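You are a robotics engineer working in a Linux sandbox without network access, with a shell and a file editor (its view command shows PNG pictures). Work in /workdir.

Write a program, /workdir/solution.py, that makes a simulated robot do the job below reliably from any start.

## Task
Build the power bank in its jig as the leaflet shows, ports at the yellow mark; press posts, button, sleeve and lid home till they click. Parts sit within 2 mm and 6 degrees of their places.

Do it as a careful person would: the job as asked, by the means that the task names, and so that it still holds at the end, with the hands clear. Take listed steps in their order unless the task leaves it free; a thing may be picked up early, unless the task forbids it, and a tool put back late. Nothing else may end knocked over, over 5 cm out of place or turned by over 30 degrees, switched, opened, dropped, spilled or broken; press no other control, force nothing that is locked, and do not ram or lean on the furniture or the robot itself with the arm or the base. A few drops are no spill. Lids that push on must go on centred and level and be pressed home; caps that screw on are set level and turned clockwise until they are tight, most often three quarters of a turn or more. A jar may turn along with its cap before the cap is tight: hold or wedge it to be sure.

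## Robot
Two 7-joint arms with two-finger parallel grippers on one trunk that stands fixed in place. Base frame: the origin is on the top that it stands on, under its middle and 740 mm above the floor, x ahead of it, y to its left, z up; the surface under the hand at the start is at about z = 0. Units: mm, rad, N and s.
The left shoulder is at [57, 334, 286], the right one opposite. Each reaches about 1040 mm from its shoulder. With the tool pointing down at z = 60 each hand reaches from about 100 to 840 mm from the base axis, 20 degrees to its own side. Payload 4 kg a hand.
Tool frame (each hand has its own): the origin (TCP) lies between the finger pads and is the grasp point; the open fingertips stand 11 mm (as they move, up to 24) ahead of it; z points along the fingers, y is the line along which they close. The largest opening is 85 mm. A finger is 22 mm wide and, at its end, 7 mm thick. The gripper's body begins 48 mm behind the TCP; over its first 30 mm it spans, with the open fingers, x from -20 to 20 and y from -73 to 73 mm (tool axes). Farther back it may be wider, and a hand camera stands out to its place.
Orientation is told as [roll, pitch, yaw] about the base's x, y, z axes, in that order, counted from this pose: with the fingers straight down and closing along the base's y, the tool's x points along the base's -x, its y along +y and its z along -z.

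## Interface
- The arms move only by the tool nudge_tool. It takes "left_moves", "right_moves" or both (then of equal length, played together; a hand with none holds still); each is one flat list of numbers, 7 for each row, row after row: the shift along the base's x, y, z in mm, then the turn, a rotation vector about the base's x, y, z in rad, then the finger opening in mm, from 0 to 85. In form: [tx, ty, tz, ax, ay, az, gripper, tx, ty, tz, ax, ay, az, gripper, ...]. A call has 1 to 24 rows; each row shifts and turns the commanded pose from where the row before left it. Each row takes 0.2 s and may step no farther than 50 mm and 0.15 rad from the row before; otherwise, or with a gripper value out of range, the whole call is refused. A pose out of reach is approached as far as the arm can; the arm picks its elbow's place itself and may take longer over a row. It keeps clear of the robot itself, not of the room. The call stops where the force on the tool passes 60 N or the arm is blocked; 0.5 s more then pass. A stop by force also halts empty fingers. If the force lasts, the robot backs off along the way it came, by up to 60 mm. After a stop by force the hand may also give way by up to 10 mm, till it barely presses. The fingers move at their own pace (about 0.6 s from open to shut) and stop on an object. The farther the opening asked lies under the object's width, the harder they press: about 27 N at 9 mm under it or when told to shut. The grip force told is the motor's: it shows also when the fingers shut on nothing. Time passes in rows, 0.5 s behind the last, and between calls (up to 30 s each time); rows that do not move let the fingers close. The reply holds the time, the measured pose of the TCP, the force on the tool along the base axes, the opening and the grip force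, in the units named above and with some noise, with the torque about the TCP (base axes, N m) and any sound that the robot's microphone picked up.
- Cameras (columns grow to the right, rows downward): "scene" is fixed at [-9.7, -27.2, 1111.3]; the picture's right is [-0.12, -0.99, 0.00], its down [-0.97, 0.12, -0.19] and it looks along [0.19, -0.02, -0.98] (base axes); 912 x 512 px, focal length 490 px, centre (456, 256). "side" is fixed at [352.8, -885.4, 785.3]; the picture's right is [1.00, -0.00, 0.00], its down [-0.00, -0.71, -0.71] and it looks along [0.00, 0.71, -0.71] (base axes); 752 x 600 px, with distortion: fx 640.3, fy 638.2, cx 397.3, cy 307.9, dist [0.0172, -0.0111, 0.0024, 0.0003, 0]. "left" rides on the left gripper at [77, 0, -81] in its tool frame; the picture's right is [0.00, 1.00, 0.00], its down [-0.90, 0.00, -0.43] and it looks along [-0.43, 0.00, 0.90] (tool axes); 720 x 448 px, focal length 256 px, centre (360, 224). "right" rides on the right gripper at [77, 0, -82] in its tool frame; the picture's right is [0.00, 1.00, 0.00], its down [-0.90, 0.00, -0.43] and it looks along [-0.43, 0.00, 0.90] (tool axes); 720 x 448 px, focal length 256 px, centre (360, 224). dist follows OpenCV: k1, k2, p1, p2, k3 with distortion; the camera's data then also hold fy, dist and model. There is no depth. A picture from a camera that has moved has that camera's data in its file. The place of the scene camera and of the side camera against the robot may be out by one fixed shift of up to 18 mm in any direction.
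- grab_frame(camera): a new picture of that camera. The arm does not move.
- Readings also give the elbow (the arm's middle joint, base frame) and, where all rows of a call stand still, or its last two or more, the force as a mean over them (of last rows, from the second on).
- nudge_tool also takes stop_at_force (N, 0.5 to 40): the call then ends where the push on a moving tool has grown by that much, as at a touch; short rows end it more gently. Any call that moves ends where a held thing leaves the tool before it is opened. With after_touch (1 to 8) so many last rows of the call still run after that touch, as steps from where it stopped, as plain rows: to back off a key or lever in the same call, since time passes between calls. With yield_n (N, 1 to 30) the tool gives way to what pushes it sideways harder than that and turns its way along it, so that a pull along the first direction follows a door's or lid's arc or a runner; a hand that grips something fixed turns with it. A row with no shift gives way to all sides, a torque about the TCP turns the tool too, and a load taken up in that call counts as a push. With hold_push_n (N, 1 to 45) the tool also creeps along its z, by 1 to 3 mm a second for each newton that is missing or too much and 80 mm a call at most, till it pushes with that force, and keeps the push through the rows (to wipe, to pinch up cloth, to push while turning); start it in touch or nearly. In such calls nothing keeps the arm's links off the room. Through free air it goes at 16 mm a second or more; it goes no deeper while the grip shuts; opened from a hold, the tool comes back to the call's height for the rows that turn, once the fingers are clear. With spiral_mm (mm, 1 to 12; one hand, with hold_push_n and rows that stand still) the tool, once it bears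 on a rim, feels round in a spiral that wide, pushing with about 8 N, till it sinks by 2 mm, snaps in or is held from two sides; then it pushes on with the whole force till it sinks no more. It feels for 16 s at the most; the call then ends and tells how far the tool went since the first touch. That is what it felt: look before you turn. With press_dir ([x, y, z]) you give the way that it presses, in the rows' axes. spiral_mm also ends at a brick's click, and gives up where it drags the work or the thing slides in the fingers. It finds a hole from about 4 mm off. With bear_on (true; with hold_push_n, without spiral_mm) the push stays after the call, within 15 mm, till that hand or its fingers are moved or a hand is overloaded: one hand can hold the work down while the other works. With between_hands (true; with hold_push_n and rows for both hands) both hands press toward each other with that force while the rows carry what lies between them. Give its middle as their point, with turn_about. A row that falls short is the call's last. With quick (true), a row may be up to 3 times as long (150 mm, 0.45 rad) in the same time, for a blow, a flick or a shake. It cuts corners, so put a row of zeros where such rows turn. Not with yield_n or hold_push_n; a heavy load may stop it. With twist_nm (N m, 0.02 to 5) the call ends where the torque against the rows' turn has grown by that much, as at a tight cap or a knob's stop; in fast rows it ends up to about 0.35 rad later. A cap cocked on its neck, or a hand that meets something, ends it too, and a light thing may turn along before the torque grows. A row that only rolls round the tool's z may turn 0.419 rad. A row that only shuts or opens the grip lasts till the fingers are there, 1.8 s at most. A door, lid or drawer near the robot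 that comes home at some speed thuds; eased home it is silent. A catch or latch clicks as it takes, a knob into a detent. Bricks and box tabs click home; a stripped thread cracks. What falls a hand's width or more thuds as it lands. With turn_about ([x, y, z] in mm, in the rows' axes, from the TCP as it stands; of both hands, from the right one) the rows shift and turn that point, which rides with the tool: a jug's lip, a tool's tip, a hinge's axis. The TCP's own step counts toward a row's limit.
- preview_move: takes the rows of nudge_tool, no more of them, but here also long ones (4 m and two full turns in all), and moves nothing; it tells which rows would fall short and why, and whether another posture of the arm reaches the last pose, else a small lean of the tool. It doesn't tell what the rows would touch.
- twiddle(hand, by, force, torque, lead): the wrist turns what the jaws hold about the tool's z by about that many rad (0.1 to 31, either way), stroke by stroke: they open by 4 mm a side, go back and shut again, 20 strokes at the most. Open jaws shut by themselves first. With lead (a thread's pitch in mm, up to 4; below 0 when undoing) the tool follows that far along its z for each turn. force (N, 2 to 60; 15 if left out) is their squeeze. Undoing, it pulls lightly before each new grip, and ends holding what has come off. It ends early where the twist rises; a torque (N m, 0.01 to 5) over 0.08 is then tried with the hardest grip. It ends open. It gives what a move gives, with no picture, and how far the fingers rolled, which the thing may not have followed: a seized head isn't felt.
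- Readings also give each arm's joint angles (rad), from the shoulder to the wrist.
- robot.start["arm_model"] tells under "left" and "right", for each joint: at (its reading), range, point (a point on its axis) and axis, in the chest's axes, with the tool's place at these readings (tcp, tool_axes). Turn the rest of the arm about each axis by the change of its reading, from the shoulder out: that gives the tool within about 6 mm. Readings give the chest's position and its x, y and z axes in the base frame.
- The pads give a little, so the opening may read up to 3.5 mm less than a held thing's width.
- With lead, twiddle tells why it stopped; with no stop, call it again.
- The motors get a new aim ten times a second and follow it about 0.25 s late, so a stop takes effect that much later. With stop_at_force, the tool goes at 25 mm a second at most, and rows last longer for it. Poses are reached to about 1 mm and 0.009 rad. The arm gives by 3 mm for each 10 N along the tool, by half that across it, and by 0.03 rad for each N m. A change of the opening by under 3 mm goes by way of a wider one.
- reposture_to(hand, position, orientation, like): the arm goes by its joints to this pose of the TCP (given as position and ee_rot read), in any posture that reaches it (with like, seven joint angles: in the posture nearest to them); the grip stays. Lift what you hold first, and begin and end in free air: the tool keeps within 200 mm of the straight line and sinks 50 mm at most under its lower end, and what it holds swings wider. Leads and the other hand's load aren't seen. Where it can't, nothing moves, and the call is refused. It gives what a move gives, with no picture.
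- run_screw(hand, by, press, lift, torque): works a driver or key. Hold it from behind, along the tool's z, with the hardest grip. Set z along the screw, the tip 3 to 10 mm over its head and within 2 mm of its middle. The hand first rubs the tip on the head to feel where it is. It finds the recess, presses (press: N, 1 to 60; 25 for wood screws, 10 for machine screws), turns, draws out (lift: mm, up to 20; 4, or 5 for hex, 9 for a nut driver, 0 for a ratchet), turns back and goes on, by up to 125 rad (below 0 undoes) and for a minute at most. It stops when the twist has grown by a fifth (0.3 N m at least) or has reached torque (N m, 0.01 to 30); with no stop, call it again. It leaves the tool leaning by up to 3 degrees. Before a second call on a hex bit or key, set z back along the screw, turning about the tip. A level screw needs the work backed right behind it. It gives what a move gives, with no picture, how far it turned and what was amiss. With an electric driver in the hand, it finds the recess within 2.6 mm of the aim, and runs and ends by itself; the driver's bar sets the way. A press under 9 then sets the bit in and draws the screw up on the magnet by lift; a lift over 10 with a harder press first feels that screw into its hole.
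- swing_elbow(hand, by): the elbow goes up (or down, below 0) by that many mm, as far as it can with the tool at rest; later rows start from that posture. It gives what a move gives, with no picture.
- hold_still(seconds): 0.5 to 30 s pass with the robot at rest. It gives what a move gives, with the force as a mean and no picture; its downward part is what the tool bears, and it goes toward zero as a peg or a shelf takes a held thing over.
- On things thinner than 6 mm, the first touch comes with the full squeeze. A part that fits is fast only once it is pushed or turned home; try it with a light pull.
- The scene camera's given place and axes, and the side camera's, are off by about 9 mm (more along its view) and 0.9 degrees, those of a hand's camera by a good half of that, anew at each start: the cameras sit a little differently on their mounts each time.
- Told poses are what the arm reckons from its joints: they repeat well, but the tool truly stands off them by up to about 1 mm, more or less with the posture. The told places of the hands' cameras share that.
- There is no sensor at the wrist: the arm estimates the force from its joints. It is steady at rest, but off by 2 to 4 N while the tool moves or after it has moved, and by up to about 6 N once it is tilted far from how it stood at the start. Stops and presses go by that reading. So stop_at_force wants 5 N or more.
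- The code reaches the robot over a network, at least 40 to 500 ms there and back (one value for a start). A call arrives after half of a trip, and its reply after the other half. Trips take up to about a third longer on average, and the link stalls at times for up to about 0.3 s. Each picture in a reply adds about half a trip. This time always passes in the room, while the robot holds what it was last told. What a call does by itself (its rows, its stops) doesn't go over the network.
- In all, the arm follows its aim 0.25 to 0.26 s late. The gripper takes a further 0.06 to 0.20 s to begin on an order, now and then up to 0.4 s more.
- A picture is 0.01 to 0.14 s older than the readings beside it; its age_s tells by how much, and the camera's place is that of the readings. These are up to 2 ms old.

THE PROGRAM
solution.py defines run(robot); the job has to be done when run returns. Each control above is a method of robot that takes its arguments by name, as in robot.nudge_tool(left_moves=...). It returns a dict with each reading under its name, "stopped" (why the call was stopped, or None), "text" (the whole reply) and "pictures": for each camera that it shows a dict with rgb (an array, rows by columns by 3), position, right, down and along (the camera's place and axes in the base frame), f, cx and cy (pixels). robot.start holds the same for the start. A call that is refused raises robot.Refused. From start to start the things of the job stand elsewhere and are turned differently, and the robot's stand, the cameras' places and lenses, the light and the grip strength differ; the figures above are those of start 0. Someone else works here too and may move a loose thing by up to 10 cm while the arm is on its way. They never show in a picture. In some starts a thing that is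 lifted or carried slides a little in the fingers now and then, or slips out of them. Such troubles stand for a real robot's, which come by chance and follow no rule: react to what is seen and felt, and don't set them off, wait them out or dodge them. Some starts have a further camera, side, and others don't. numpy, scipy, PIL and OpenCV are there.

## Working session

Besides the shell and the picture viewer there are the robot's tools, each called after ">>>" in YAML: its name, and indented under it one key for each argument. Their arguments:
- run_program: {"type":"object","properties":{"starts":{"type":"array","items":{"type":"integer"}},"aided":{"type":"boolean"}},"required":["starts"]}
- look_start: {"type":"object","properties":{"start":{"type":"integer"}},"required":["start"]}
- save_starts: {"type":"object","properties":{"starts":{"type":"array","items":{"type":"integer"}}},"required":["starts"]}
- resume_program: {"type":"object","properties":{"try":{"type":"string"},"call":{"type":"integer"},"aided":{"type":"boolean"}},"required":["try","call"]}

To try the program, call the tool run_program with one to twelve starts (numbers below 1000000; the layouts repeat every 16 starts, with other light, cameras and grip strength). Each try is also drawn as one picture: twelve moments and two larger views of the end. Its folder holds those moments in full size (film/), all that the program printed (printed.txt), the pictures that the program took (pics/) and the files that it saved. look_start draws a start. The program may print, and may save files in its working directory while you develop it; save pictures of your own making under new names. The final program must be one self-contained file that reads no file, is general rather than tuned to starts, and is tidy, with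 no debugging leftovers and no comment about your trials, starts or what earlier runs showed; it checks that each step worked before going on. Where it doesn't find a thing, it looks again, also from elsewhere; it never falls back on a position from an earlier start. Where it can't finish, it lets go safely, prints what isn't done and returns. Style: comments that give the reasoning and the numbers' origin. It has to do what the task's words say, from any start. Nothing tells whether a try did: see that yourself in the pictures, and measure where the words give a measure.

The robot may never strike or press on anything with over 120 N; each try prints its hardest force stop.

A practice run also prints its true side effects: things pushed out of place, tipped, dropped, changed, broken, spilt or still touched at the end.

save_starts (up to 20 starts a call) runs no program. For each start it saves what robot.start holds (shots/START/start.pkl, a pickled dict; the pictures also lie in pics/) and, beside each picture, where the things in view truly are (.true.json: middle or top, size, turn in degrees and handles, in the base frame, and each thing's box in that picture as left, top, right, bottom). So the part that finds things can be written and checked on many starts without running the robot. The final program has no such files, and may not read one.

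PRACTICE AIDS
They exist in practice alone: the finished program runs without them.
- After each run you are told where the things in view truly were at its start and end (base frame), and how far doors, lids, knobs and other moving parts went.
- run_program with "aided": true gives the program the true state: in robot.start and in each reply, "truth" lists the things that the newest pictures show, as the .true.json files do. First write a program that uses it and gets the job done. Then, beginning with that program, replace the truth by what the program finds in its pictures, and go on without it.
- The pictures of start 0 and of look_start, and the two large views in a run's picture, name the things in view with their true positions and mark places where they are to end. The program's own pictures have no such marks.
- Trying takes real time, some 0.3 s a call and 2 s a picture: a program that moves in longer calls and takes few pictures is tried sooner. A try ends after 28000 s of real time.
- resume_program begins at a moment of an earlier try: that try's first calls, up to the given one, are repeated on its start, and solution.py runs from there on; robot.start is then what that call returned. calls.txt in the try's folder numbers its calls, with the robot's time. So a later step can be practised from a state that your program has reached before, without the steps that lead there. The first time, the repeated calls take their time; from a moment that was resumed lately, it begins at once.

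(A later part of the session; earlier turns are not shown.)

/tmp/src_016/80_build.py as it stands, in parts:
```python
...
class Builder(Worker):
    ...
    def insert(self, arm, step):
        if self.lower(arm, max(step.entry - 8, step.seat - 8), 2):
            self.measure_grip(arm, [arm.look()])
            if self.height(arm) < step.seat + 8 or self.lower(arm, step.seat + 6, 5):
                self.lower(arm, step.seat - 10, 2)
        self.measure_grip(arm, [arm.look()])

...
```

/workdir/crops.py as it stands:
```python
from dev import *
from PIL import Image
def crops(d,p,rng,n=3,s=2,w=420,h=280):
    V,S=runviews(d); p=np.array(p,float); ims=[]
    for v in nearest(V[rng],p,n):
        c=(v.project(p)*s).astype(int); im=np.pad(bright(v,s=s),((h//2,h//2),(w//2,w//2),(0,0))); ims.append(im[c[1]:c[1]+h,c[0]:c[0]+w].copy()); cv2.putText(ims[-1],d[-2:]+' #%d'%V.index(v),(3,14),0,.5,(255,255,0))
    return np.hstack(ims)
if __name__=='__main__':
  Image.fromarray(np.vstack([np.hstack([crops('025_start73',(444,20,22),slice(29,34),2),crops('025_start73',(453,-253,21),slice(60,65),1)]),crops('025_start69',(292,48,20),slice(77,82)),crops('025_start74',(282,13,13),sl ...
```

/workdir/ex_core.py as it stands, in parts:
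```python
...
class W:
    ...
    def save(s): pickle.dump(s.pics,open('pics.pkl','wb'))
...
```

>>> run_program:
  starts: [86,89,80,85,88,95,82,83]
  aided: true

```text
start 86: the program ran to its end; ended at 670 s after 341 calls; force stops 0; side effects: none; picture: runs/029_start86/film.png
truly, at the start (base frame, mm): case foot middle [206.0, 202.0, 10.0], turned -1.0 degrees; minus rail middle [357.0, 222.0, 17.0], turned -90.0 degrees; deep cell spacer middle [423.0, 222.0, 18.0], turned -90.0 degrees; shallow cell spacer middle [547.0, 321.0, 11.0], turned 66.0 degrees; plus rail middle [291.0, -222.0, 17.0], turned -90.0 degrees; charging board middle [481.0, -430.0, 6.0], turned 160.0 degrees; round cell middle [191.0, 281.0, 34.0], turned -92.0 degrees; round cell middle [211.0, 66.0, 34.0], turned -155.0 degrees; round cell middle [293.0, 424.0, 9.0], turned 178.0 degrees; round cell middle [159.0, -269.0, 9.0], turned 70.0 degrees; round cell middle [221.0, -314.0, 9.0], turned -91.0 degrees; round cell middle [486.0, -300.0, 42.0], turned 40.0 degrees; brass post middle [465.0, 352.0, 53.0], turned -90.0 degrees; brass post middle [465.0, -352.0, 53.0], turned -90.0 degrees; push button middle [474.0, 105.0, 13.0], turned 31.0 degrees; case sleeve middle [301.0, -37.0, 52.0], turned -85.0 degrees
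truly, at the end (base frame, mm): case foot middle [380.0, 1.0, 27.0], turned 90.0 degrees; minus rail middle [357.0, 222.0, 17.0], turned -90.0 degrees; deep cell spacer middle [422.0, 222.0, 18.0], turned -90.0 degrees; shallow cell spacer middle [547.0, 321.0, 11.0], turned 66.0 degrees; plus rail middle [291.0, -222.0, 17.0], turned -90.0 degrees; charging board middle [481.0, -430.0, 6.0], turned 160.0 degrees; round cell middle [191.0, 281.0, 34.0], turned -92.0 degrees; round cell middle [211.0, 66.0, 34.0], turned -155.0 degrees; round cell middle [293.0, 424.0, 9.0], turned 178.0 degrees; round cell middle [159.0, -269.0, 9.0], turned 70.0 degrees; round cell middle [221.0, -314.0, 9.0], turned -91.0 degrees; round cell middle [486.0, -300.0, 42.0], turned 40.0 degrees; brass post middle [539.0, 128.0, 4.0], turned 169.0 degrees; brass post middle [381.0, 74.0, 69.0], turned 20.0 degrees; push button middle [484.0, 97.0, 13.0], turned 14.0 degrees; case sleeve middle [301.0, -37.0, 52.0], turned -85.0 degrees

start 89: the program ran to its end; ended at 1720 s after 963 calls; force stops 0; side effects: none; picture: runs/029_start89/film.png
truly, at the start (base frame, mm): case foot middle [638.0, 319.0, 5.0], turned -66.0 degrees; minus rail middle [357.0, 222.0, 17.0], turned -90.0 degrees; deep cell spacer middle [466.0, 57.0, 18.0], turned 85.0 degrees; shallow cell spacer middle [177.0, 207.0, 6.0], turned 94.0 degrees; plus rail middle [291.0, -222.0, 17.0], turned -90.0 degrees; charging board middle [234.0, -24.0, 12.0], turned -126.0 degrees; round cell middle [496.0, 301.0, 42.0], turned -114.0 degrees; round cell middle [299.0, 152.0, 42.0], turned -135.0 degrees; round cell middle [307.0, 432.0, 10.0], turned -178.0 degrees; round cell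 middle [589.0, -331.0, 34.0], turned 125.0 degrees; round cell middle [385.0, -446.0, 34.0], turned -13.0 degrees; round cell middle [209.0, -154.0, 34.0], turned -149.0 degrees; brass post middle [465.0, 352.0, 53.0], turned -90.0 degrees; brass post middle [465.0, -352.0, 53.0], turned -90.0 degrees; push button middle [488.0, -104.0, 13.0], turned -178.0 degrees; case sleeve middle [489.0, -222.0, 52.0], turned -90.0 degrees
truly, at the end (base frame, mm): case foot middle [380.0, 0.0, 27.0], turned -90.0 degrees; minus rail middle [381.0, 0.0, 34.0], turned -90.0 degrees; deep cell spacer middle [380.0, 0.0, 46.0], turned -90.0 degrees; plus rail middle [380.0, 0.0, 106.0], turned -90.0 degrees; charging board middle [381.0, 0.0, 114.0], turned -90.0 degrees; round cell middle [380.0, 56.0, 70.0], turned 156.0 degrees; round cell middle [381.0, 11.0, 70.0], turned 166.0 degrees; round cell middle [381.0, -54.0, 70.0], turned 93.0 degrees; round cell middle [380.0, 34.0, 70.0], turned -145.0 degrees; round cell middle [381.0, -33.0, 70.0], turned 9.0 degrees; round cell middle [380.0, -11.0, 70.0], turned -165.0 degrees; brass post middle [380.0, 73.0, 69.0], turned 167.0 degrees; brass post middle [380.0, -73.0, 69.0], turned 0.0 degrees; push button middle [381.0, -48.0, 117.0], turned -80.0 degrees; case sleeve middle [380.0, 0.0, 72.0], turned -90.0 degrees; case lid middle [380.0, 0.0, 117.0], turned -90.0 degrees

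start 80: the program ran to its end; ended at 2187 s after 1140 calls; force stops 0; side effects: none; picture: runs/029_start80/film.png
truly, at the start (base frame, mm): case foot middle [151.0, 155.0, 10.0], turned -177.0 degrees; minus rail middle [307.0, 122.0, 17.0], turned -90.0 degrees; deep cell spacer middle [373.0, 122.0, 18.0], turned -90.0 degrees; shallow cell spacer middle [583.0, 218.0, 6.0], turned -103.0 degrees; plus rail middle [241.0, -322.0, 17.0], turned -90.0 degrees; charging board middle [212.0, -357.0, 14.0], turned 88.0 degrees; round cell middle [168.0, 248.0, 9.0], turned 90.0 degrees; round cell middle [447.0, 81.0, 42.0], turned -7.0 degrees; round cell middle [170.0, 111.0, 34.0], turned -153.0 degrees; round cell middle [375.0, -405.0, 42.0], turned 142.0 degrees; round cell middle [397.0, -547.0, 34.0], turned 110.0 degrees; round cell middle [409.0, -169.0, 42.0], turned -97.0 degrees; brass post middle [415.0, 252.0, 53.0], turned -90.0 degrees; brass post middle [415.0, -452.0, 53.0], turned -90.0 degrees; case sleeve middle [526.0, -412.0, 49.0], turned 8.0 degrees; case lid middle [225.0, -530.0, 5.0], turned -1.0 degrees
truly, at the end (base frame, mm): case foot middle [330.0, -100.0, 27.0], turned -90.0 degrees; minus rail middle [330.0, -101.0, 34.0], turned -90.0 degrees; deep cell spacer middle [331.0, -100.0, 46.0], turned 90.0 degrees; shallow cell spacer middle [330.0, -100.0, 97.0], turned 90.0 degrees; plus rail middle [330.0, -100.0, 106.0], turned -89.0 degrees; charging board middle [383.0, -141.0, 14.0], turned -89.0 degrees; round cell middle [332.0, -154.0, 70.0], turned 146.0 degrees; round cell middle [331.0, -111.0, 70.0], turned -67.0 degrees; round cell middle [330.0, -88.0, 70.0], turned -107.0 degrees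; round cell middle [331.0, -67.0, 70.0], turned -130.0 degrees; round cell middle [330.0, -45.0, 70.0], turned -37.0 degrees; brass post middle [330.0, -27.0, 69.0], turned -165.0 degrees; brass post middle [330.0, -173.0, 69.0], turned 59.0 degrees; push button middle [181.0, -101.0, 5.0], turned 18.0 degrees; case sleeve middle [526.0, -412.0, 49.0], turned 7.0 degrees; case lid middle [225.0, -530.0, 5.0], turned -1.0 degrees

start 85: the program ran to its end; ended at 2250 s after 1312 calls; force stops 0; side effects: none; picture: runs/029_start85/film.png
truly, at the start (base frame, mm): case foot middle [195.0, 15.0, 5.0], turned 84.0 degrees; minus rail middle [357.0, 222.0, 17.0], turned -90.0 degrees; deep cell spacer middle [212.0, 235.0, 10.0], turned -106.0 degrees; shallow cell spacer middle [465.0, 141.0, 14.0], turned -89.0 degrees; plus rail middle [291.0, -222.0, 17.0], turned -90.0 degrees; charging board middle [254.0, -276.0, 14.0], turned -97.0 degrees; round cell middle [210.0, 362.0, 9.0], turned 80.0 degrees; round cell middle [628.0, 293.0, 34.0], turned -62.0 degrees; round cell middle [515.0, 290.0, 42.0], turned 82.0 degrees; round cell middle [452.0, -177.0, 42.0], turned 29.0 degrees; round cell middle [171.0, -292.0, 34.0], turned 55.0 degrees; round cell middle [405.0, -193.0, 42.0], turned 5.0 degrees; brass post middle [465.0, 352.0, 53.0], turned -90.0 degrees; brass post middle [465.0, -352.0, 53.0], turned -90.0 degrees; push button middle [290.0, 18.0, 13.0], turned -122.0 degrees; case sleeve middle [546.0, -310.0, 50.0], turned 61.0 degrees
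truly, at the end (base frame, mm): case foot middle [380.0, 0.0, 27.0], turned 90.0 degrees; minus rail middle [380.0, 0.0, 34.0], turned -90.0 degrees; deep cell spacer middle [381.0, 0.0, 46.0], turned -90.0 degrees; shallow cell spacer middle [381.0, 0.0, 97.0], turned -90.0 degrees; plus rail middle [381.0, 0.0, 106.0], turned 90.0 degrees; charging board middle [380.0, 0.0, 114.0], turned -90.0 degrees; round cell middle [381.0, -54.0, 70.0], turned -11.0 degrees; round cell middle [381.0, -11.0, 70.0], turned -152.0 degrees; round cell middle [380.0, 33.0, 70.0], turned -8.0 degrees; round cell middle [380.0, 12.0, 70.0], turned 104.0 degrees; round cell middle [381.0, -33.0, 70.0], turned -51.0 degrees; round cell middle [380.0, 55.0, 70.0], turned 65.0 degrees; brass post middle [380.0, 73.0, 69.0], turned -180.0 degrees; brass post middle [381.0, -73.0, 69.0], turned 123.0 degrees; push button middle [379.0, -63.0, 115.0], turned 3.0 degrees; case sleeve middle [547.0, -310.0, 50.0], turned 61.0 degrees

start 88: the program ran to its end; ended at 448 s after 220 calls; force stops 0; side effects: none; picture: runs/029_start88/film.png
truly, at the start (base frame, mm): case foot middle [208.0, 236.0, 10.0], turned 0.0 degrees; minus rail middle [357.0, 222.0, 17.0], turned -90.0 degrees; deep cell spacer middle [243.0, 8.0, 14.0], turned -90.0 degrees; shallow cell spacer middle [588.0, 324.0, 6.0], turned -102.0 degrees; plus rail middle [291.0, -222.0, 17.0], turned -90.0 degrees; charging board middle [315.0, -61.0, 14.0], turned -91.0 degrees; round cell middle [471.0, 259.0, 42.0], turned 118.0 degrees; round cell middle [299.0, 188.0, 42.0], turned 30.0 degrees; round cell middle [461.0, 63.0, 42.0], turned 51.0 degrees; round cell middle [424.0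, -154.0, 42.0], turned -69.0 degrees; round cell middle [401.0, -232.0, 42.0], turned -103.0 degrees; round cell middle [138.0, -250.0, 34.0], turned -153.0 degrees; brass post middle [465.0, 352.0, 53.0], turned -90.0 degrees; brass post middle [465.0, -352.0, 53.0], turned -90.0 degrees; push button middle [568.0, -244.0, 5.0], turned -53.0 degrees; case sleeve middle [489.0, -222.0, 52.0], turned -90.0 degrees
truly, at the end (base frame, mm): case foot middle [380.0, 0.0, 27.0], turned 90.0 degrees; minus rail middle [357.0, 222.0, 17.0], turned -90.0 degrees; deep cell spacer middle [243.0, 8.0, 14.0], turned -90.0 degrees; shallow cell spacer middle [588.0, 324.0, 6.0], turned -102.0 degrees; plus rail middle [291.0, -222.0, 17.0], turned -90.0 degrees; charging board middle [315.0, -61.0, 14.0], turned -91.0 degrees; round cell middle [471.0, 259.0, 42.0], turned 118.0 degrees; round cell middle [299.0, 188.0, 42.0], turned 30.0 degrees; round cell middle [461.0, 63.0, 42.0], turned 51.0 degrees; round cell middle [424.0, -154.0, 42.0], turned -69.0 degrees; round cell middle [401.0, -232.0, 42.0], turned -103.0 degrees; round cell middle [138.0, -250.0, 34.0], turned -153.0 degrees; brass post middle [380.0, 73.0, 69.0], turned 180.0 degrees; brass post middle [538.0, -49.0, 4.0], turned -179.0 degrees; push button middle [568.0, -244.0, 5.0], turned -53.0 degrees; case sleeve middle [489.0, -222.0, 52.0], turned -90.0 degrees

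start 95: the program ran to its end; ended at 1391 s after 652 calls; force stops 0; side effects: none; picture: runs/029_start95/film.png
truly, at the start (base frame, mm): case foot middle [250.0, 76.0, 13.0], turned 33.0 degrees; minus rail middle [357.0, 222.0, 17.0], turned -90.0 degrees; deep cell spacer middle [423.0, 222.0, 18.0], turned -90.0 degrees; shallow cell spacer middle [489.0, 222.0, 14.0], turned -90.0 degrees; plus rail middle [291.0, -222.0, 17.0], turned -90.0 degrees; charging board middle [401.0, -231.0, 18.0], turned 37.0 degrees; round cell middle [221.0, 278.0, 34.0], turned 52.0 degrees; round cell middle [241.0, 339.0, 34.0], turned -38.0 degrees; round cell middle [352.0, 422.0, 9.0], turned 2.0 degrees; round cell middle [196.0, -397.0, 34.0], turned 142.0 degrees; round cell middle [233.0, -190.0, 34.0], turned 101.0 degrees; round cell middle [624.0, -348.0, 34.0], turned -168.0 degrees; brass post middle [465.0, 352.0, 53.0], turned -90.0 degrees; brass post middle [465.0, -352.0, 53.0], turned -90.0 degrees; push button middle [549.0, 309.0, 5.0], turned -121.0 degrees; case sleeve middle [244.0, -71.0, 51.0], turned -148.0 degrees
truly, at the end (base frame, mm): case foot middle [381.0, 0.0, 27.0], turned 90.0 degrees; minus rail middle [381.0, -1.0, 34.0], turned -90.0 degrees; deep cell spacer middle [380.0, -1.0, 46.0], turned -90.0 degrees; shallow cell spacer middle [489.0, 222.0, 14.0], turned -90.0 degrees; plus rail middle [291.0, -222.0, 17.0], turned -90.0 degrees; charging board middle [401.0, -231.0, 18.0], turned 37.0 degrees; round cell middle [328.0, -74.0, 17.0], turned 176.0 degrees; round cell middle [381.0, 11.0, 70.0], turned 53.0 degrees; round cell middle [380.0, -34.0, 70.0], turned 97.0 degrees; round cell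 middle [381.0, -12.0, 70.0], turned 82.0 degrees; round cell middle [381.0, 32.0, 70.0], turned 86.0 degrees; round cell middle [381.0, 55.0, 70.0], turned -77.0 degrees; brass post middle [381.0, 73.0, 69.0], turned -180.0 degrees; brass post middle [381.0, -73.0, 69.0], turned 0.0 degrees; push button middle [549.0, 309.0, 5.0], turned -121.0 degrees; case sleeve middle [238.0, -73.0, 51.0], turned -153.0 degrees

start 82: the program ran to its end; ended at 2025 s after 1089 calls; force stops 0; side effects: none; picture: runs/029_start82/film.png
truly, at the start (base frame, mm): case foot middle [241.0, 272.0, 13.0], turned -90.0 degrees; minus rail middle [307.0, 272.0, 17.0], turned -90.0 degrees; deep cell spacer middle [454.0, 458.0, 12.0], turned -177.0 degrees; shallow cell spacer middle [439.0, 272.0, 14.0], turned -90.0 degrees; plus rail middle [241.0, -172.0, 17.0], turned -90.0 degrees; charging board middle [183.0, -81.0, 11.0], turned -100.0 degrees; round cell middle [224.0, 427.0, 42.0], turned 125.0 degrees; round cell middle [172.0, 234.0, 34.0], turned -70.0 degrees; round cell middle [207.0, 385.0, 42.0], turned 120.0 degrees; round cell middle [411.0, -361.0, 34.0], turned -171.0 degrees; round cell middle [333.0, -111.0, 42.0], turned 58.0 degrees; round cell middle [449.0, -261.0, 42.0], turned -173.0 degrees; brass post middle [415.0, 402.0, 53.0], turned -90.0 degrees; brass post middle [415.0, -302.0, 53.0], turned -90.0 degrees; push button middle [224.0, 111.0, 13.0], turned 72.0 degrees; case sleeve middle [454.0, -43.0, 52.0], turned 96.0 degrees
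truly, at the end (base frame, mm): case foot middle [330.0, 50.0, 27.0], turned -90.0 degrees; minus rail middle [330.0, 50.0, 34.0], turned -90.0 degrees; deep cell spacer middle [330.0, 50.0, 46.0], turned -90.0 degrees; shallow cell spacer middle [330.0, 50.0, 97.0], turned -90.0 degrees; plus rail middle [329.0, 50.0, 106.0], turned -90.0 degrees; charging board middle [329.0, 50.0, 114.0], turned -90.0 degrees; round cell middle [331.0, -5.0, 70.0], turned -169.0 degrees; round cell middle [330.0, 39.0, 70.0], turned -123.0 degrees; round cell middle [330.0, 61.0, 70.0], turned 11.0 degrees; round cell middle [330.0, 17.0, 70.0], turned 102.0 degrees; round cell middle [331.0, 83.0, 70.0], turned -99.0 degrees; brass post middle [330.0, 123.0, 69.0], turned 164.0 degrees; push button middle [329.0, 2.0, 117.0], turned 74.0 degrees; case sleeve middle [330.0, 50.0, 72.0], turned 90.0 degrees; case lid middle [330.0, 50.0, 117.0], turned -90.0 degrees; teal t-shirt middle [273.0, -573.0, 44.0], its own corners (two of the hem, then the upper outer ends) [[367.0, -565.0, 3.0], [263.0, -592.0, 2.0], [354.0, -444.0, 12.0], [342.0, -632.0, 1.0]], the middle of its top edge [163.0, -541.0, 4.0], 12% lying open

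start 83: the program ran to its end; ended at 1494 s after 709 calls; force stops 0; side effects: none; picture: runs/029_start83/film.png
truly, at the start (base frame, mm): case foot middle [291.0, 222.0, 13.0], turned -90.0 degrees; minus rail middle [357.0, 222.0, 17.0], turned -90.0 degrees; deep cell spacer middle [423.0, 222.0, 18.0], turned -90.0 degrees; shallow cell spacer middle [489.0, 222.0, 14.0], turned -90.0 degrees; plus rail middle [291.0, -222.0, 17.0], turned -90.0 degrees; charging board middle [281.0, -424.0, 6.0], turned -22.0 degrees; round cell middle [205.0, 155.0, 34.0], turned -170.0 degrees; round cell middle [502.0, 75.0, 42.0], turned 176.0 degrees; round cell middle [647.0, 300.0, 34.0], turned 169.0 degrees; round cell middle [199.0, -332.0, 34.0], turned 171.0 degrees; round cell middle [423.0, -419.0, 34.0], turned 4.0 degrees; round cell middle [501.0, -364.0, 42.0], turned 83.0 degrees; brass post middle [465.0, 352.0, 53.0], turned -90.0 degrees; brass post middle [465.0, -352.0, 53.0], turned -90.0 degrees; push button middle [318.0, -117.0, 13.0], turned -135.0 degrees; case sleeve middle [185.0, -26.0, 15.0], turned 80.0 degrees
truly, at the end (base frame, mm): case foot middle [381.0, 0.0, 27.0], turned -90.0 degrees; minus rail middle [381.0, 0.0, 34.0], turned -90.0 degrees; deep cell spacer middle [381.0, 0.0, 46.0], turned -90.0 degrees; shallow cell spacer middle [489.0, 222.0, 14.0], turned -90.0 degrees; plus rail middle [291.0, -222.0, 17.0], turned -90.0 degrees; charging board middle [281.0, -424.0, 6.0], turned -22.0 degrees; round cell middle [249.0, 41.0, 16.0], turned -43.0 degrees; round cell middle [382.0, 11.0, 70.0], turned 116.0 degrees; round cell middle [381.0, -11.0, 70.0], turned 79.0 degrees; round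 cell middle [382.0, -33.0, 70.0], turned 81.0 degrees; round cell middle [381.0, 55.0, 70.0], turned 110.0 degrees; round cell middle [381.0, 33.0, 70.0], turned 159.0 degrees; brass post middle [381.0, 73.0, 69.0], turned -180.0 degrees; brass post middle [381.0, -73.0, 69.0], turned 0.0 degrees; push button middle [318.0, -117.0, 13.0], turned -135.0 degrees; case sleeve middle [185.0, -26.0, 15.0], turned 80.0 degrees
```

```bash
cd /workdir; for d in runs/029*; do echo "## $d $(grep -c DROP $d/log.txt) $(grep '^==' $d/log.txt | tail -1) $(tail -2 $d/log.txt | cut -c1-100| tr '\n' ' ')"; done
```

```text
## runs/029_start80 7 == board 0  t=1399 call=833 pic=211 STOPPED end t=2187 real=2477 cpu=757 
## runs/029_start82 8 == lid 0  t=1955 call=1052 pic=263 >> The power bank is built. end t=2025 real=1870 cpu=204 
## runs/029_start83 3 == cell 55  t=848 call=480 pic=126 STOPPED end t=1493 real=1833 cpu=631 
## runs/029_start85 5 == button 48  t=1770 call=953 pic=246 STOPPED end t=2250 real=2210 cpu=233 
## runs/029_start86 2 == post 73  t=585 call=284 pic=93 STOPPED end t=669 real=805 cpu=189 
## runs/029_start88 0 == post 73  t=316 call=147 pic=48 STOPPED end t=448 real=547 cpu=77 
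## runs/029_start89 9 == lid 0  t=1672 call=928 pic=227 >> The power bank is built. end t=1719 real=1743 cpu=206 
## runs/029_start95 4 == cell 55  t=1198 call=589 pic=152 STOPPED end t=1390 real=1280 cpu=190 
```

```bash
cd /workdir; for s in 86 88 95 83; do echo "#### $s"; tac runs/029_start$s/log.txt | awk '{print} /^==/{exit}' | tac | grep -v "  stack\|  side\|heard\|on stack None" | cut -c1-170; done
```

```text
#### 86
== post 73  t=585 call=284 pic=93
>> post: no hand can get at the post
  recover call 284 pic 93 []
  found post [538 128   4] [-0.    1.    0.02] q0.63 truth 539 128 z-23--12 y169 t90
  search 1s, effort 1, missing {}
>> post: no hand can get at the post
  recover call 297 pic 98 []
  found post [538 128   4] [-0.    1.    0.02] q0.65 truth 539 128 z-23--12 y169 t90
  search 1s, effort 1, missing {}
>> post: no hand can get at the post
  recover call 308 pic 103 []
  found post [538 128   6] [-0.    1.    0.02] q0.63 truth 539 128 z-23--12 y169 t90
  search 1s, effort 1, missing {}
>> post: no hand can get at the post
  recover call 319 pic 108 []
  found post [538 128   5] [-0.    1.    0.02] q0.65 truth 539 128 z-23--12 y169 t90
  search 1s, effort 1, missing {}
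>> post: no hand can get at the post
  recover call 330 pic 113 []
  found post [538 128   5] [-0.    1.    0.03] q0.64 truth 539 128 z-23--12 y169 t90
  search 1s, effort 1, missing {}
>> post: no hand can get at the post
STOPPED
end t=669 real=805 cpu=189
#### 88
== post 73  t=316 call=147 pic=48
 pick right [ 464 -351   52] c2.0 g0.0 o14 q0.72
  aim #48 [0.1 -0.0 -0.7|0 0 0] q0.82 truth 465 -352 z-14-75 y-90 t0
  aim #49 [0.1 -0.1 0.4|0 0 0] q0.79 truth 465 -352 z-14-75 y-90 t0
  grip #50 [-0.1 -0.4 0.1|0 0 0] q0.61 w8.1 searched [-0.5 -0.2  0.3]
   !stop reposture_to stopped (right hand): the held thing left the tool; the commanded pose is now the measured one
>> post: the right arm was stopped (stopped (right hand): the held thing left the tool; the commanded pose is now the measured one)
  recover call 164 pic 51 [([380, -73, 219], 0.0)]
  found post [537 -48   4] [ 0.  1. -0.] q0.80 truth 538 -49 z-23--13 y-179 t90
  search 1s, effort 1, missing {}
>> post: no hand can get at the post
  recover call 176 pic 56 []
  found post [538 -48   1] [-0.    1.    0.01] q0.73 truth 538 -49 z-23--13 y-179 t90
  search 1s, effort 1, missing {}
>> post: no hand can get at the post
  recover call 187 pic 61 []
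  found post [538 -48   1] [-0.  1.  0.] q0.75 truth 538 -49 z-23--13 y-179 t90
  search 1s, effort 1, missing {}
>> post: no hand can get at the post
  recover call 198 pic 66 []
  found post [537 -48   2] [-0.    1.    0.01] q0.75 truth 538 -49 z-23--13 y-179 t90
  search 1s, effort 1, missing {}
>> post: no hand can get at the post
  recover call 209 pic 71 []
  found post [538 -48   1] [-0.  1.  0.] q0.72 truth 538 -49 z-23--13 y-179 t90
  search 1s, effort 1, missing {}
>> post: no hand can get at the post
STOPPED
end t=448 real=547 cpu=77
#### 95
== cell 55  t=1198 call=589 pic=152
  SHOVE [331 -41  25] left [-0.  0. -1.] [  0 -49   0] 1s call 589
>> cell: the cell lay where no grasp had room, and was pushed aside
  recover call 595 pic 152 []
  found cell [328 -75  17] [-0. -1. -0.] q0.61 truth 328 -74 z-18-8 y176 t90
  search 1s, effort 1, missing {}
>> cell: no hand can get at the cell
  recover call 608 pic 157 []
  found cell [328 -75  16] [-0.   -1.    0.01] q0.64 truth 328 -74 z-18-8 y176 t90
  search 1s, effort 1, missing {}
>> cell: no hand can get at the cell
  recover call 619 pic 162 []
  found cell [328 -75  16] [-0. -1.  0.] q0.65 truth 328 -74 z-18-8 y176 t90
  search 1s, effort 1, missing {}
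>> cell: no hand can get at the cell
  recover call 630 pic 167 []
  found cell [328 -73  16] [-0.  1.  0.] q0.64 truth 328 -74 z-18-8 y176 t90
  search 1s, effort 1, missing {}
>> cell: no hand can get at the cell
  recover call 641 pic 172 []
  found cell [328 -73  16] [0. 1. 0.] q0.64 truth 328 -74 z-18-8 y176 t90
  search 1s, effort 1, missing {}
>> cell: no hand can get at the cell
STOPPED
end t=1390 real=1280 cpu=190
#### 83
== cell 55  t=848 call=480 pic=126
  search 30s, effort 0, missing {'cell': 1}
  search 116s, effort 1, missing {'cell': 1}
  found cell [248  40  14] [-0.   -0.99 -0.11] q0.56 truth 249 41 z-21-8 y-43 t99
  mirage sleeve [152  17  14] q0.34 truth 185 -26 z-22-8 y80 t90
  mirage sleeve [139 -56  15] q0.31 truth 185 -26 z-22-8 y80 t90
  mirage sleeve [152  19  22] q0.30 truth 185 -26 z-22-8 y80 t90
  search 204s, effort 2, missing {'sleeve': 1}
survey 6 of 7 [380.39  -0.06  21.99] pics 204 []
 pick left [248  40  14] c3.5 g1.7 o14 q0.56
  aim #204 [2.2 -1.1 1.4|6 -3 -16] q0.40 truth 249 41 z-21-8 y-43 t99
  aim #205 [-0.4 -0.3 1.2|4 -4 -1] q0.43 truth 249 41 z-21-8 y-43 t99
 pick left [251  41  17] c3.5 g1.7 o14 q0.48
>> cell: the cell is not where it was seen
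  recover call 659 pic 207 []
  found cell [356  43 113] [-0.38  0.26  0.88] q0.45 truth 381 33 z14-81 y159 t0
  search 43s, effort 1, missing {}
 pick left [356  43 113] c2.6 g0.0 o14 q0.45
>> cell: the cell is not where it was seen
  recover call 673 pic 213 []
  found cell [250  41  15] [ 0.   -0.99 -0.16] q0.54 truth 249 41 z-21-8 y-43 t99
  search 1s, effort 1, missing {}
 pick left [250  41  15] c5.4 g1.7 o14 q0.54
  aim #218 [-0.6 -1.1 0.1|0 -1 2] q0.39 truth 249 41 z-21-8 y-43 t99
  aim #219 [-0.2 -0.3 0.3|-8 9 -7] q0.43 truth 249 41 z-21-8 y-43 t99
 pick left [250  41  17] c8.5 g0.6 o14 q0.48
  aim #220 [0.2 0.1 0.1|2 -1 -2] q0.32 truth 249 41 z-21-8 y-43 t99
>> cell: the cell is not where it was seen
  recover call 697 pic 222 []
  search 52s, effort 1, missing {'cell': 1}
STOPPED
end t=1493 real=1833 cpu=631
```

```bash
cd /workdir; for s in 80 85; do echo "#### $s"; tac runs/029_start$s/log.txt | awk '{print} /^==/{exit}' | tac | grep -v "  stack\|heard\|on stack None" | cut -c1-150; done
```

```text
#### 80
== board 0  t=1399 call=833 pic=211
 pick right [ 212 -356   14] c5.5 g2.0 o14 q0.54
  aim #211 [-1.0 1.3 -2.6|11 49 -3] q0.50 truth 212 -357 z-14--1 y88 t0
  aim #212 [0.3 0.1 -0.3|1 25 5] q0.54 truth 212 -357 z-14--1 y88 t0
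  side board [ 28 195   0 195   0 195  28 195] up 1.0 
  grip #213 [-0.3 -0.3 -0.1|1 0 -6] q0.64 w6.8  [-1.1  0.1  1.5]
  DROP stack [332 -71 164] call 851
>> board: slipped out
  recover call 851 pic 214 [([332, -72, 165], 0.0)]
  side board [23 10  0 23  0 23 10 23] up 0.6 TURNED
  found board [ 382 -104   20] [0.   0.78 0.63] q0.42 truth 391 -106 z-21-6 y-93 t130
  search 36s, effort 1, missing {}
 pick right [ 382 -104   20] c6.4 g3.9 o14 q0.42
  aim #219 [0.2 0.2 -0.5|5 69 7] q0.34 truth 391 -106 z-21-6 y-93 t130
  aim #220 [-0.3 -0.7 1.2|-10 -48 -1] q0.41 truth 391 -106 z-21-6 y-93 t130
  side board [0 0 0 0 0 0 0 0] up 0.6 
>> board: the fingers did not close properly on the board
  recover call 876 pic 221 []
  side board [ 69 112   0 112   0 112  69 112] up 0.6 
  found board [ 377 -104   21] [ 0.   -0.78  0.62] q0.48 truth 386 -106 z-21-6 y-94 t130
  search 37s, effort 1, missing {}
 pick right [ 377 -104   21] c7.3 g2.9 o14 q0.48
  aim #226 [0.1 -0.1 0.5|0 12 0] q0.50 truth 386 -106 z-21-6 y-94 t130
  aim #227 [-0.1 0.1 -0.5|0 2 0] q0.49 truth 386 -106 z-21-6 y-94 t130
  side board [ 8 22  0 22  0 22  8 22] up 0.6 
>> board: the fingers did not close properly on the board
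  recover call 902 pic 228 []
  side board [96 83  0 96  0 96 82 96] up 0.6 TURNED
  found board [ 374 -104   21] [-0.    0.78  0.62] q0.46 truth 383 -106 z-21-6 y-92 t130
  search 37s, effort 1, missing {}
 pick right [ 374 -104   21] c10.1 g4.9 o14 q0.46
  aim #233 [0.1 0.1 0.4|7 20 0] q0.39 truth 383 -106 z-21-6 y-92 t130
  aim #234 [-0.5 0.2 -1.0|-17 2 8] q0.42 truth 383 -106 z-21-6 y-92 t130
  side board [0 0 0 0 0 0 0 0] up 0.6 
>> board: the fingers did not close properly on the board
  recover call 928 pic 235 []
  side board [136  69   0 136   0 136  69 136] up 0.6 TURNED
  found board [ 374 -104   21] [-0.    0.78  0.62] q0.45 truth 383 -106 z-21-6 y-92 t130
  search 43s, effort 1, missing {}
 pick right [ 374 -104   21] c11.9 g5.3 o14 q0.45
  aim #240 [0.1 -0.0 0.3|0 16 -1] q0.49 truth 383 -106 z-21-6 y-92 t130
  aim #241 [-0.1 0.0 0.6|-6 0 -4] q0.45 truth 383 -106 z-21-6 y-92 t130
  side board [0 0 0 0 0 0 0 0] up 0.6 
>> board: the fingers did not close properly on the board
  recover call 954 pic 242 []
  search 45s, effort 1, missing {'board': 1}
  side button [0 0] up 1.0 
  side lid [  84  692 -209  692 -408  692   84  692] up 1.0 
  search 33s, effort 0, missing {'board': 1}
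  side lid [   4  596  -80  624 -379  624    4  596] up 1.0 
  side button [0 0] up 1.0 
  search 133s, effort 1, missing {'board': 1}
  side lid [  18  680  -68  747 -364  747   18  680] up 1.0 
  side button [0 0] up 1.0 
  side board [27 34  0 34  0 34 27 34] up 0.8 
  found board [ 371 -104   23] [-0.01  0.65  0.76] q0.43 truth 381 -105 z-21-6 y-90 t130
  search 151s, effort 2, missing {}
survey 4 of 4 [329.89 -99.06  22.01] pics 325 [('board', [371, -104, 23], 0.43)]
  SHOVE [ 371 -104   23] right [-0. -0. -1.] [  0 -49   0] 3s call 1135
>> board: the board lay where no grasp had room, and was pushed aside
STOPPED
end t=2187 real=2477 cpu=757
#### 85
== button 48  t=1770 call=953 pic=246
 pick left [289  18  12] c2.1 g0.0 o14 q0.83
  aim #246 [0.0 0.3 -0.1|0 0 0] q0.83 truth 290 18 z-14--3 y-122 t0
  aim #247 [-0.2 -0.0 -0.5|0 0 0] q0.66 truth 290 18 z-14--3 y-122 t0
  side button [ 0 59] up 1.0 
  grip #248 [0.0 0.1 0.6|0 0 0] q0.38 w10.3 searched [-0.8 -0.4  1.4]
  DROP lift [289  18  99] call 971
>> button: slipped out
  recover call 971 pic 249 [([289, 18, 99], 0.0)]
  side button [0 0] up 1.0 
  found button [309  32  13] [0. 0. 1.] q0.75 truth 310 32 z-14--3 y13 t180
  search 0s, effort 1, missing {}
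 pick left [309  32  13] c2.3 g0.0 o14 q0.75
  aim #254 [-0.1 0.0 0.3|0 0 0] q0.79 truth 310 32 z-14--3 y13 t180
>> button: the button is not where it was seen
  recover call 990 pic 256 []
  side button [0 0] up 1.0 
  found button [282  83  13] [-0.  0.  1.] q0.77 truth 283 83 z-14--3 y-16 t180
  search 0s, effort 1, missing {}
 pick left [282  83  13] c2.5 g0.0 o14 q0.77
  aim #261 [0.0 -0.2 0.4|0 0 0] q0.78 truth 283 83 z-14--3 y-16 t180
  aim #262 [0.1 -0.2 -0.2|0 0 0] q0.71 truth 283 83 z-14--3 y-16 t180
  side button [0 7] up 1.0 
  grip #263 [-0.0 0.4 0.2|0 0 0] q0.53 w10.3 searched [-0.3  0.3 -1.2]
  grip #264 [-0.0 0.1 -0.0|0 0 0] q0.56 w10.3 searched [ 0.4  0.2 -0.9]
  grip #265 [-0.0 -0.0 -0.0|0 0 0] q0.54 w10.3 searched [-0.2  1.1 -1. ]
  grip #266 [-0.0 -0.0 -0.2|0 0 0] q0.50 w10.3 searched [ 0.6  0.4 -0.7]
  grip #267 [0.0 0.0 0.0|0 0 0] q0.50 w10.3  [  0.6   0.3 -10.7]
  touch at 93.7 (aim 89.5) truth 381 -47 z101-112 y-15 t180
  grip #268 [0.0 -0.1 -0.1|0 0 0] q0.49 w10.3 searched [ 0.4  0.5 -1. ]
  grip #269 [0.0 0.0 0.0|0 0 0] q0.49 w10.3  [ -0.6   0.4 -12. ]
  touch at 93.8 (aim 89.5) truth 381 -48 z101-112 y-15 t180
  grip #270 [0.0 -0.0 0.1|0 0 0] q0.48 w10.3 searched [ 0.1  0.5 -0.3]
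  grip #271 [0.0 0.0 0.0|0 0 0] q0.48 w10.3  [  0.1  -0.4 -10.3]
  touch at 93.6 (aim 89.5) truth 380 -49 z102-112 y-15 t179
  grip #272 [0.0 -0.0 0.1|0 0 0] q0.52 w10.3 searched [ 0.3  0.6 -0.5]
  grip #273 [0.0 0.0 0.0|0 0 0] q0.52 w10.3  [  0.3   0.6 -10.5]
  touch at 93.1 (aim 89.5) truth 381 -46 z102-112 y-15 t179
  grip #274 [-0.0 0.0 0.0|0 0 0] q0.51 w10.3 searched [ 0.2  0.7 -1.2]
  grip #275 [0.0 0.0 0.0|0 0 0] q0.51 w10.3  [  0.2   0.7 -11.2]
  touch at 93.2 (aim 89.5) truth 380 -47 z102-112 y-15 t180
  grip #276 [-0.0 0.0 -0.0|0 0 0] q0.51 w10.3 searched [-0.1  0.1 -0.4]
  grip #277 [0.0 0.0 0.0|0 0 0] q0.51 w10.3  [  0.9   0.1 -11.4]
  touch at 93.4 (aim 89.5) truth 382 -47 z101-112 y-15 t180
  grip #278 [-0.0 -0.1 -0.0|0 0 0] q0.49 w10.3 searched [-0.2  0.8 -0.5]
  grip #279 [0.0 0.0 0.0|0 0 0] q0.49 w10.3  [ -0.2  -0.2 -11.5]
  touch at 93.6 (aim 89.5) truth 380 -50 z102-112 y-15 t180
  grip #280 [0.0 -0.0 -0.1|0 0 0] q0.48 w10.3 searched [ 0.2  0.8 -0.5]
>> button: the button does not go in
  recover call 1099 pic 281 [([380, -44, 160], 10.3)]
  grip #281 [0.0 -0.1 -0.1|0 0 0] q0.46 w10.3 searched [ 0.2  0.7 -0.6]
  grip #282 [0.0 0.2 0.2|0 0 0] q0.48 w10.3 searched [-0.  -0.2 -0.6]
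  grip #283 [-0.0 0.0 -0.0|0 0 0] q0.51 w10.3 searched [ 0.1  0.7 -0.1]
  grip #284 [-0.0 -0.0 -0.0|0 0 0] q0.53 w10.3 searched [ 0.3  1.  -1. ]
  grip #285 [0.0 0.0 0.0|0 0 0] q0.53 w10.3  [  0.3   1.  -11. ]
  touch at 93.2 (aim 89.5) truth 381 -47 z101-112 y-15 t180
  grip #286 [0.0 -0.1 -0.1|0 0 0] q0.52 w10.3 searched [ 0.1  0.  -0.7]
  grip #287 [0.0 0.0 0.0|0 0 0] q0.52 w10.3  [  0.1   0.9 -10.7]
  touch at 93.4 (aim 89.5) truth 381 -47 z101-112 y-15 t180
  grip #288 [-0.0 -0.0 0.2|0 0 0] q0.49 w10.3 searched [ 0.7  0.7 -0.7]
  grip #289 [0.0 0.0 0.0|0 0 0] q0.49 w10.3  [  0.8   0.7 -11.7]
  touch at 93.5 (aim 89.5) truth 381 -48 z101-112 y-15 t179
  grip #290 [0.0 -0.0 0.1|0 0 0] q0.47 w10.3 searched [ 0.1 -0.1 -0.6]
  grip #291 [0.0 0.0 0.0|0 0 0] q0.47 w10.3  [  1.1  -0.2 -11.6]
  touch at 93.5 (aim 89.5) truth 380 -45 z101-112 y-15 t180
  grip #292 [0.0 0.1 0.1|0 0 0] q0.49 w10.3 searched [ 0.1 -0.1 -1. ]
  grip #293 [0.0 0.0 0.0|0 0 0] q0.49 w10.3  [  0.1   0.9 -11. ]
  touch at 93.5 (aim 89.5) truth 380 -47 z101-112 y-15 t180
  grip #294 [0.0 0.0 -0.0|0 0 0] q0.47 w10.3 searched [ 0.1  0.2 -0.7]
  grip #295 [0.0 0.0 0.0|0 0 0] q0.47 w10.3  [  0.1   0.2 -11.7]
  touch at 93.6 (aim 89.5) truth 381 -47 z101-112 y-15 t180
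  grip #296 [-0.0 0.0 -0.0|0 0 0] q0.48 w10.3 searched [ 0.2 -0.1 -0.7]
  grip #297 [0.0 0.0 0.0|0 0 0] q0.48 w10.3  [  0.2  -0.  -10.7]
  touch at 93.6 (aim 89.5) truth 380 -50 z102-112 y-15 t180
  grip #298 [0.0 -0.0 -0.0|0 0 0] q0.46 w10.3 searched [ 0.1  0.6 -0.5]
>> button: the button does not go in
  recover call 1183 pic 299 [([380, -44, 160], 10.3)]
  grip #299 [0.0 0.0 -0.0|0 0 0] q0.46 w10.3 searched [ 0.1  0.6 -0.5]
  grip #300 [-0.0 0.0 0.1|0 0 0] q0.51 w10.3 searched [ 0.2 -0.1 -0.4]
  grip #301 [-0.0 0.0 0.0|0 0 0] q0.51 w10.3 searched [-0.2  0.4 -0.4]
  grip #302 [-0.0 -0.1 -0.0|0 0 0] q0.54 w10.3 searched [-0.2  0.4 -0.7]
  grip #303 [0.0 0.0 0.0|0 0 0] q0.54 w10.3  [  0.9   0.4 -11.7]
  touch at 93.6 (aim 89.5) truth 380 -46 z100-111 y-15 t180
  grip #304 [0.0 -0.0 -0.0|0 0 0] q0.50 w10.3 searched [ 0.2  0.7 -1. ]
  grip #305 [0.0 0.0 0.0|0 0 0] q0.50 w10.3  [  0.2  -0.3 -12. ]
  touch at 94.1 (aim 89.5) truth 380 -47 z101-112 y-15 t180
  grip #306 [-0.0 -0.0 0.0|0 0 0] q0.50 w10.3 searched [ 0.   0.7 -0.9]
  grip #307 [0.0 0.0 0.0|0 0 0] q0.50 w10.3  [  0.1   0.6 -11.9]
  touch at 94.0 (aim 89.5) truth 381 -48 z101-112 y-15 t180
  grip #308 [0.0 0.2 0.1|0 0 0] q0.50 w10.3 searched [ 0.2  0.  -0.9]
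  grip #309 [0.0 0.0 0.0|0 0 0] q0.50 w10.3  [  0.2  -0.1 -11.9]
  touch at 94.1 (aim 89.5) truth 380 -46 z101-111 y-16 t180
  grip #310 [-0.0 -0.0 -0.0|0 0 0] q0.51 w10.3 searched [-0.2  0.2 -0.6]
  grip #311 [0.0 0.0 0.0|0 0 0] q0.51 w10.3  [ -0.2   0.2 -11.6]
  touch at 93.5 (aim 89.5) truth 379 -47 z101-112 y-15 t180
  grip #312 [0.0 0.0 0.0|0 0 0] q0.53 w10.3 searched [ 0.6  0.9 -0.9]
  grip #313 [0.0 0.0 0.0|0 0 0] q0.53 w10.3  [ -0.3  -0.  -11.9]
  touch at 93.9 (aim 89.5) truth 381 -47 z100-111 y-16 t180
  grip #314 [-0.0 -0.0 -0.0|0 0 0] q0.52 w10.3 searched [ 0.   0.7 -1.3]
  grip #315 [0.0 0.0 0.0|0 0 0] q0.52 w10.3  [  0.1  -0.3 -12.3]
  touch at 94.2 (aim 89.5) truth 380 -50 z101-111 y-15 t180
  grip #316 [-0.0 0.1 -0.0|0 0 0] q0.47 w10.3 searched [ 0.1  0.1 -0.4]
>> button: the button does not go in
  recover call 1264 pic 317 [([380, -43, 160], 10.3)]
 SET DOWN call 1264
 pick left [415 180  12] c2.1 g0.0 o14 q0.47
  aim #317 [-0.8 0.5 0.8|0 0 0] q0.76 truth 415 180 z-14--3 y30 t180
  aim #318 [0.2 0.1 -0.4|0 0 0] q0.66 truth 415 180 z-14--3 y30 t180
  side button [ 0 -3] up 1.0 
  grip #319 [-0.0 0.0 -0.3|0 -1 0] q0.33 w10.3 searched [-1.  -0.4  0.5]
  grip #320 [0.0 0.1 -0.1|0 0 0] q0.42 w10.3 searched [-1.3 -0.2  1.1]
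  grip #321 [0.0 0.0 0.0|0 0 0] q0.44 w10.3 searched [-0.1 -0.1  0. ]
  grip #322 [0.0 0.0 -0.1|0 2 0] q0.50 w10.3 searched [-1.4  0.   0.6]
  grip #323 [0.0 0.0 0.0|0 0 0] q0.50 w10.3  [-1.3  1.  -8.4]
  touch at 92.3 (aim 89.5) truth 381 -48 z103-114 y-31 t180
  touch at 91.8 (aim 65.0) truth 381 -48 z103-114 y-31 t180
  touch at 88.3 (aim 65.0) truth 381 -48 z103-114 y-31 t180
  touch at 87.6 (aim 65.0) truth 381 -48 z103-114 y-31 t180
  PRESS call 1302
>> button: the button does not go home
STOPPED
end t=2250 real=2210 cpu=233
```

```bash
cd /workdir; grep -n "DROP\|found cell\|SHOVE\|^==" runs/029_start83/log.txt | tail -12 | cut -c1-140; grep -n "DROP\|found\|SHOVE" runs/029_start95/log.txt | cut -c1-140 | head -12; cat > /tmp/c.py <<'E'
import sys; sys.path.insert(0,'/workdir')
from crops import *
Image.fromarray(np.vstack([crops('029_start88',(538,-49,4),slice(51,56),3,3,480,250),crops('029_start95',(328,-74,17),slice(152,157),3,2,480,250),crops('029_start83',(249,41,16),slice(204,221),3,2,480,250),crops('029_start80',(386,-106,15),slice(221,228),3,2,480,250),np.hstack([crops('029_start85',(283,83,13),slice(261,263),2,8,360,250),crops('029_start85',(290,18,13),slice(246,248),2,8,360,250)])])).save('/tmp/a.png')
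E
python /tmp/c.py
```

```text
85:  found cell [ 479 -224   41] [ 0. -0.  1.] q0.76 truth 479 -224 z-14-53 y35 t0
99:== cell -33  t=506 call=289 pic=82
105:  DROP lift [ 500 -364  140] call 307
110:  found cell [ 501 -364   42] [-0. -0.  1.] q0.78 truth 502 -364 z-14-53 y70 t0
124:== cell -11  t=609 call=350 pic=97
137:== cell 11  t=662 call=382 pic=104
150:== cell 33  t=712 call=417 pic=111
156:  DROP carry [373 -16 196] call 437
173:== cell 55  t=848 call=480 pic=126
192:  found cell [248  40  14] [-0.   -0.99 -0.11] q0.56 truth 249 41 z-21-8 y-43 t99
207:  found cell [356  43 113] [-0.38  0.26  0.88] q0.45 truth 381 33 z14-81 y159 t0
214:  found cell [250  41  15] [ 0.   -0.99 -0.16] q0.54 truth 249 41 z-21-8 y-43 t99
49:  DROP lift [356 222 122] call 173
55:  found minus rail [356 222  16] [-0.  0.  1.] q0.84 truth 357 222 z-7--2 y-90 t0
77:  DROP carry [426 190 163] call 244
83:  found deep spacer [426 190  17] [ 0. -0.  1.] q0.82 truth 427 190 z-14-6 y-90 t0
144:  DROP carry [312 111 200] call 408
149:  found cell [366 126  17] [-0.  1.  0.] q0.68 truth 367 125 z-14-4 y106 t90
169:  DROP carry [373 -12 190] call 470
174:  found cell [331 -41  25] [0.   0.96 0.27] q0.59 truth 331 -42 z-18-23 y153 t105
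185:  found cell [351 421   9] [-0.   -1.   -0.02] q0.68 truth 352 422 z-25--1 y2 t90
196:  found cell [352 421   9] [-0.   -1.   -0.02] q0.69 truth 352 422 z-25--1 y2 t90
219:  SHOVE [331 -41  25] left [-0.  0. -1.] [  0 -49   0] 1s call 589
224:  found cell [328 -75  17] [-0. -1. -0.] q0.61 truth 328 -74 z-18-8 y176 t90
```

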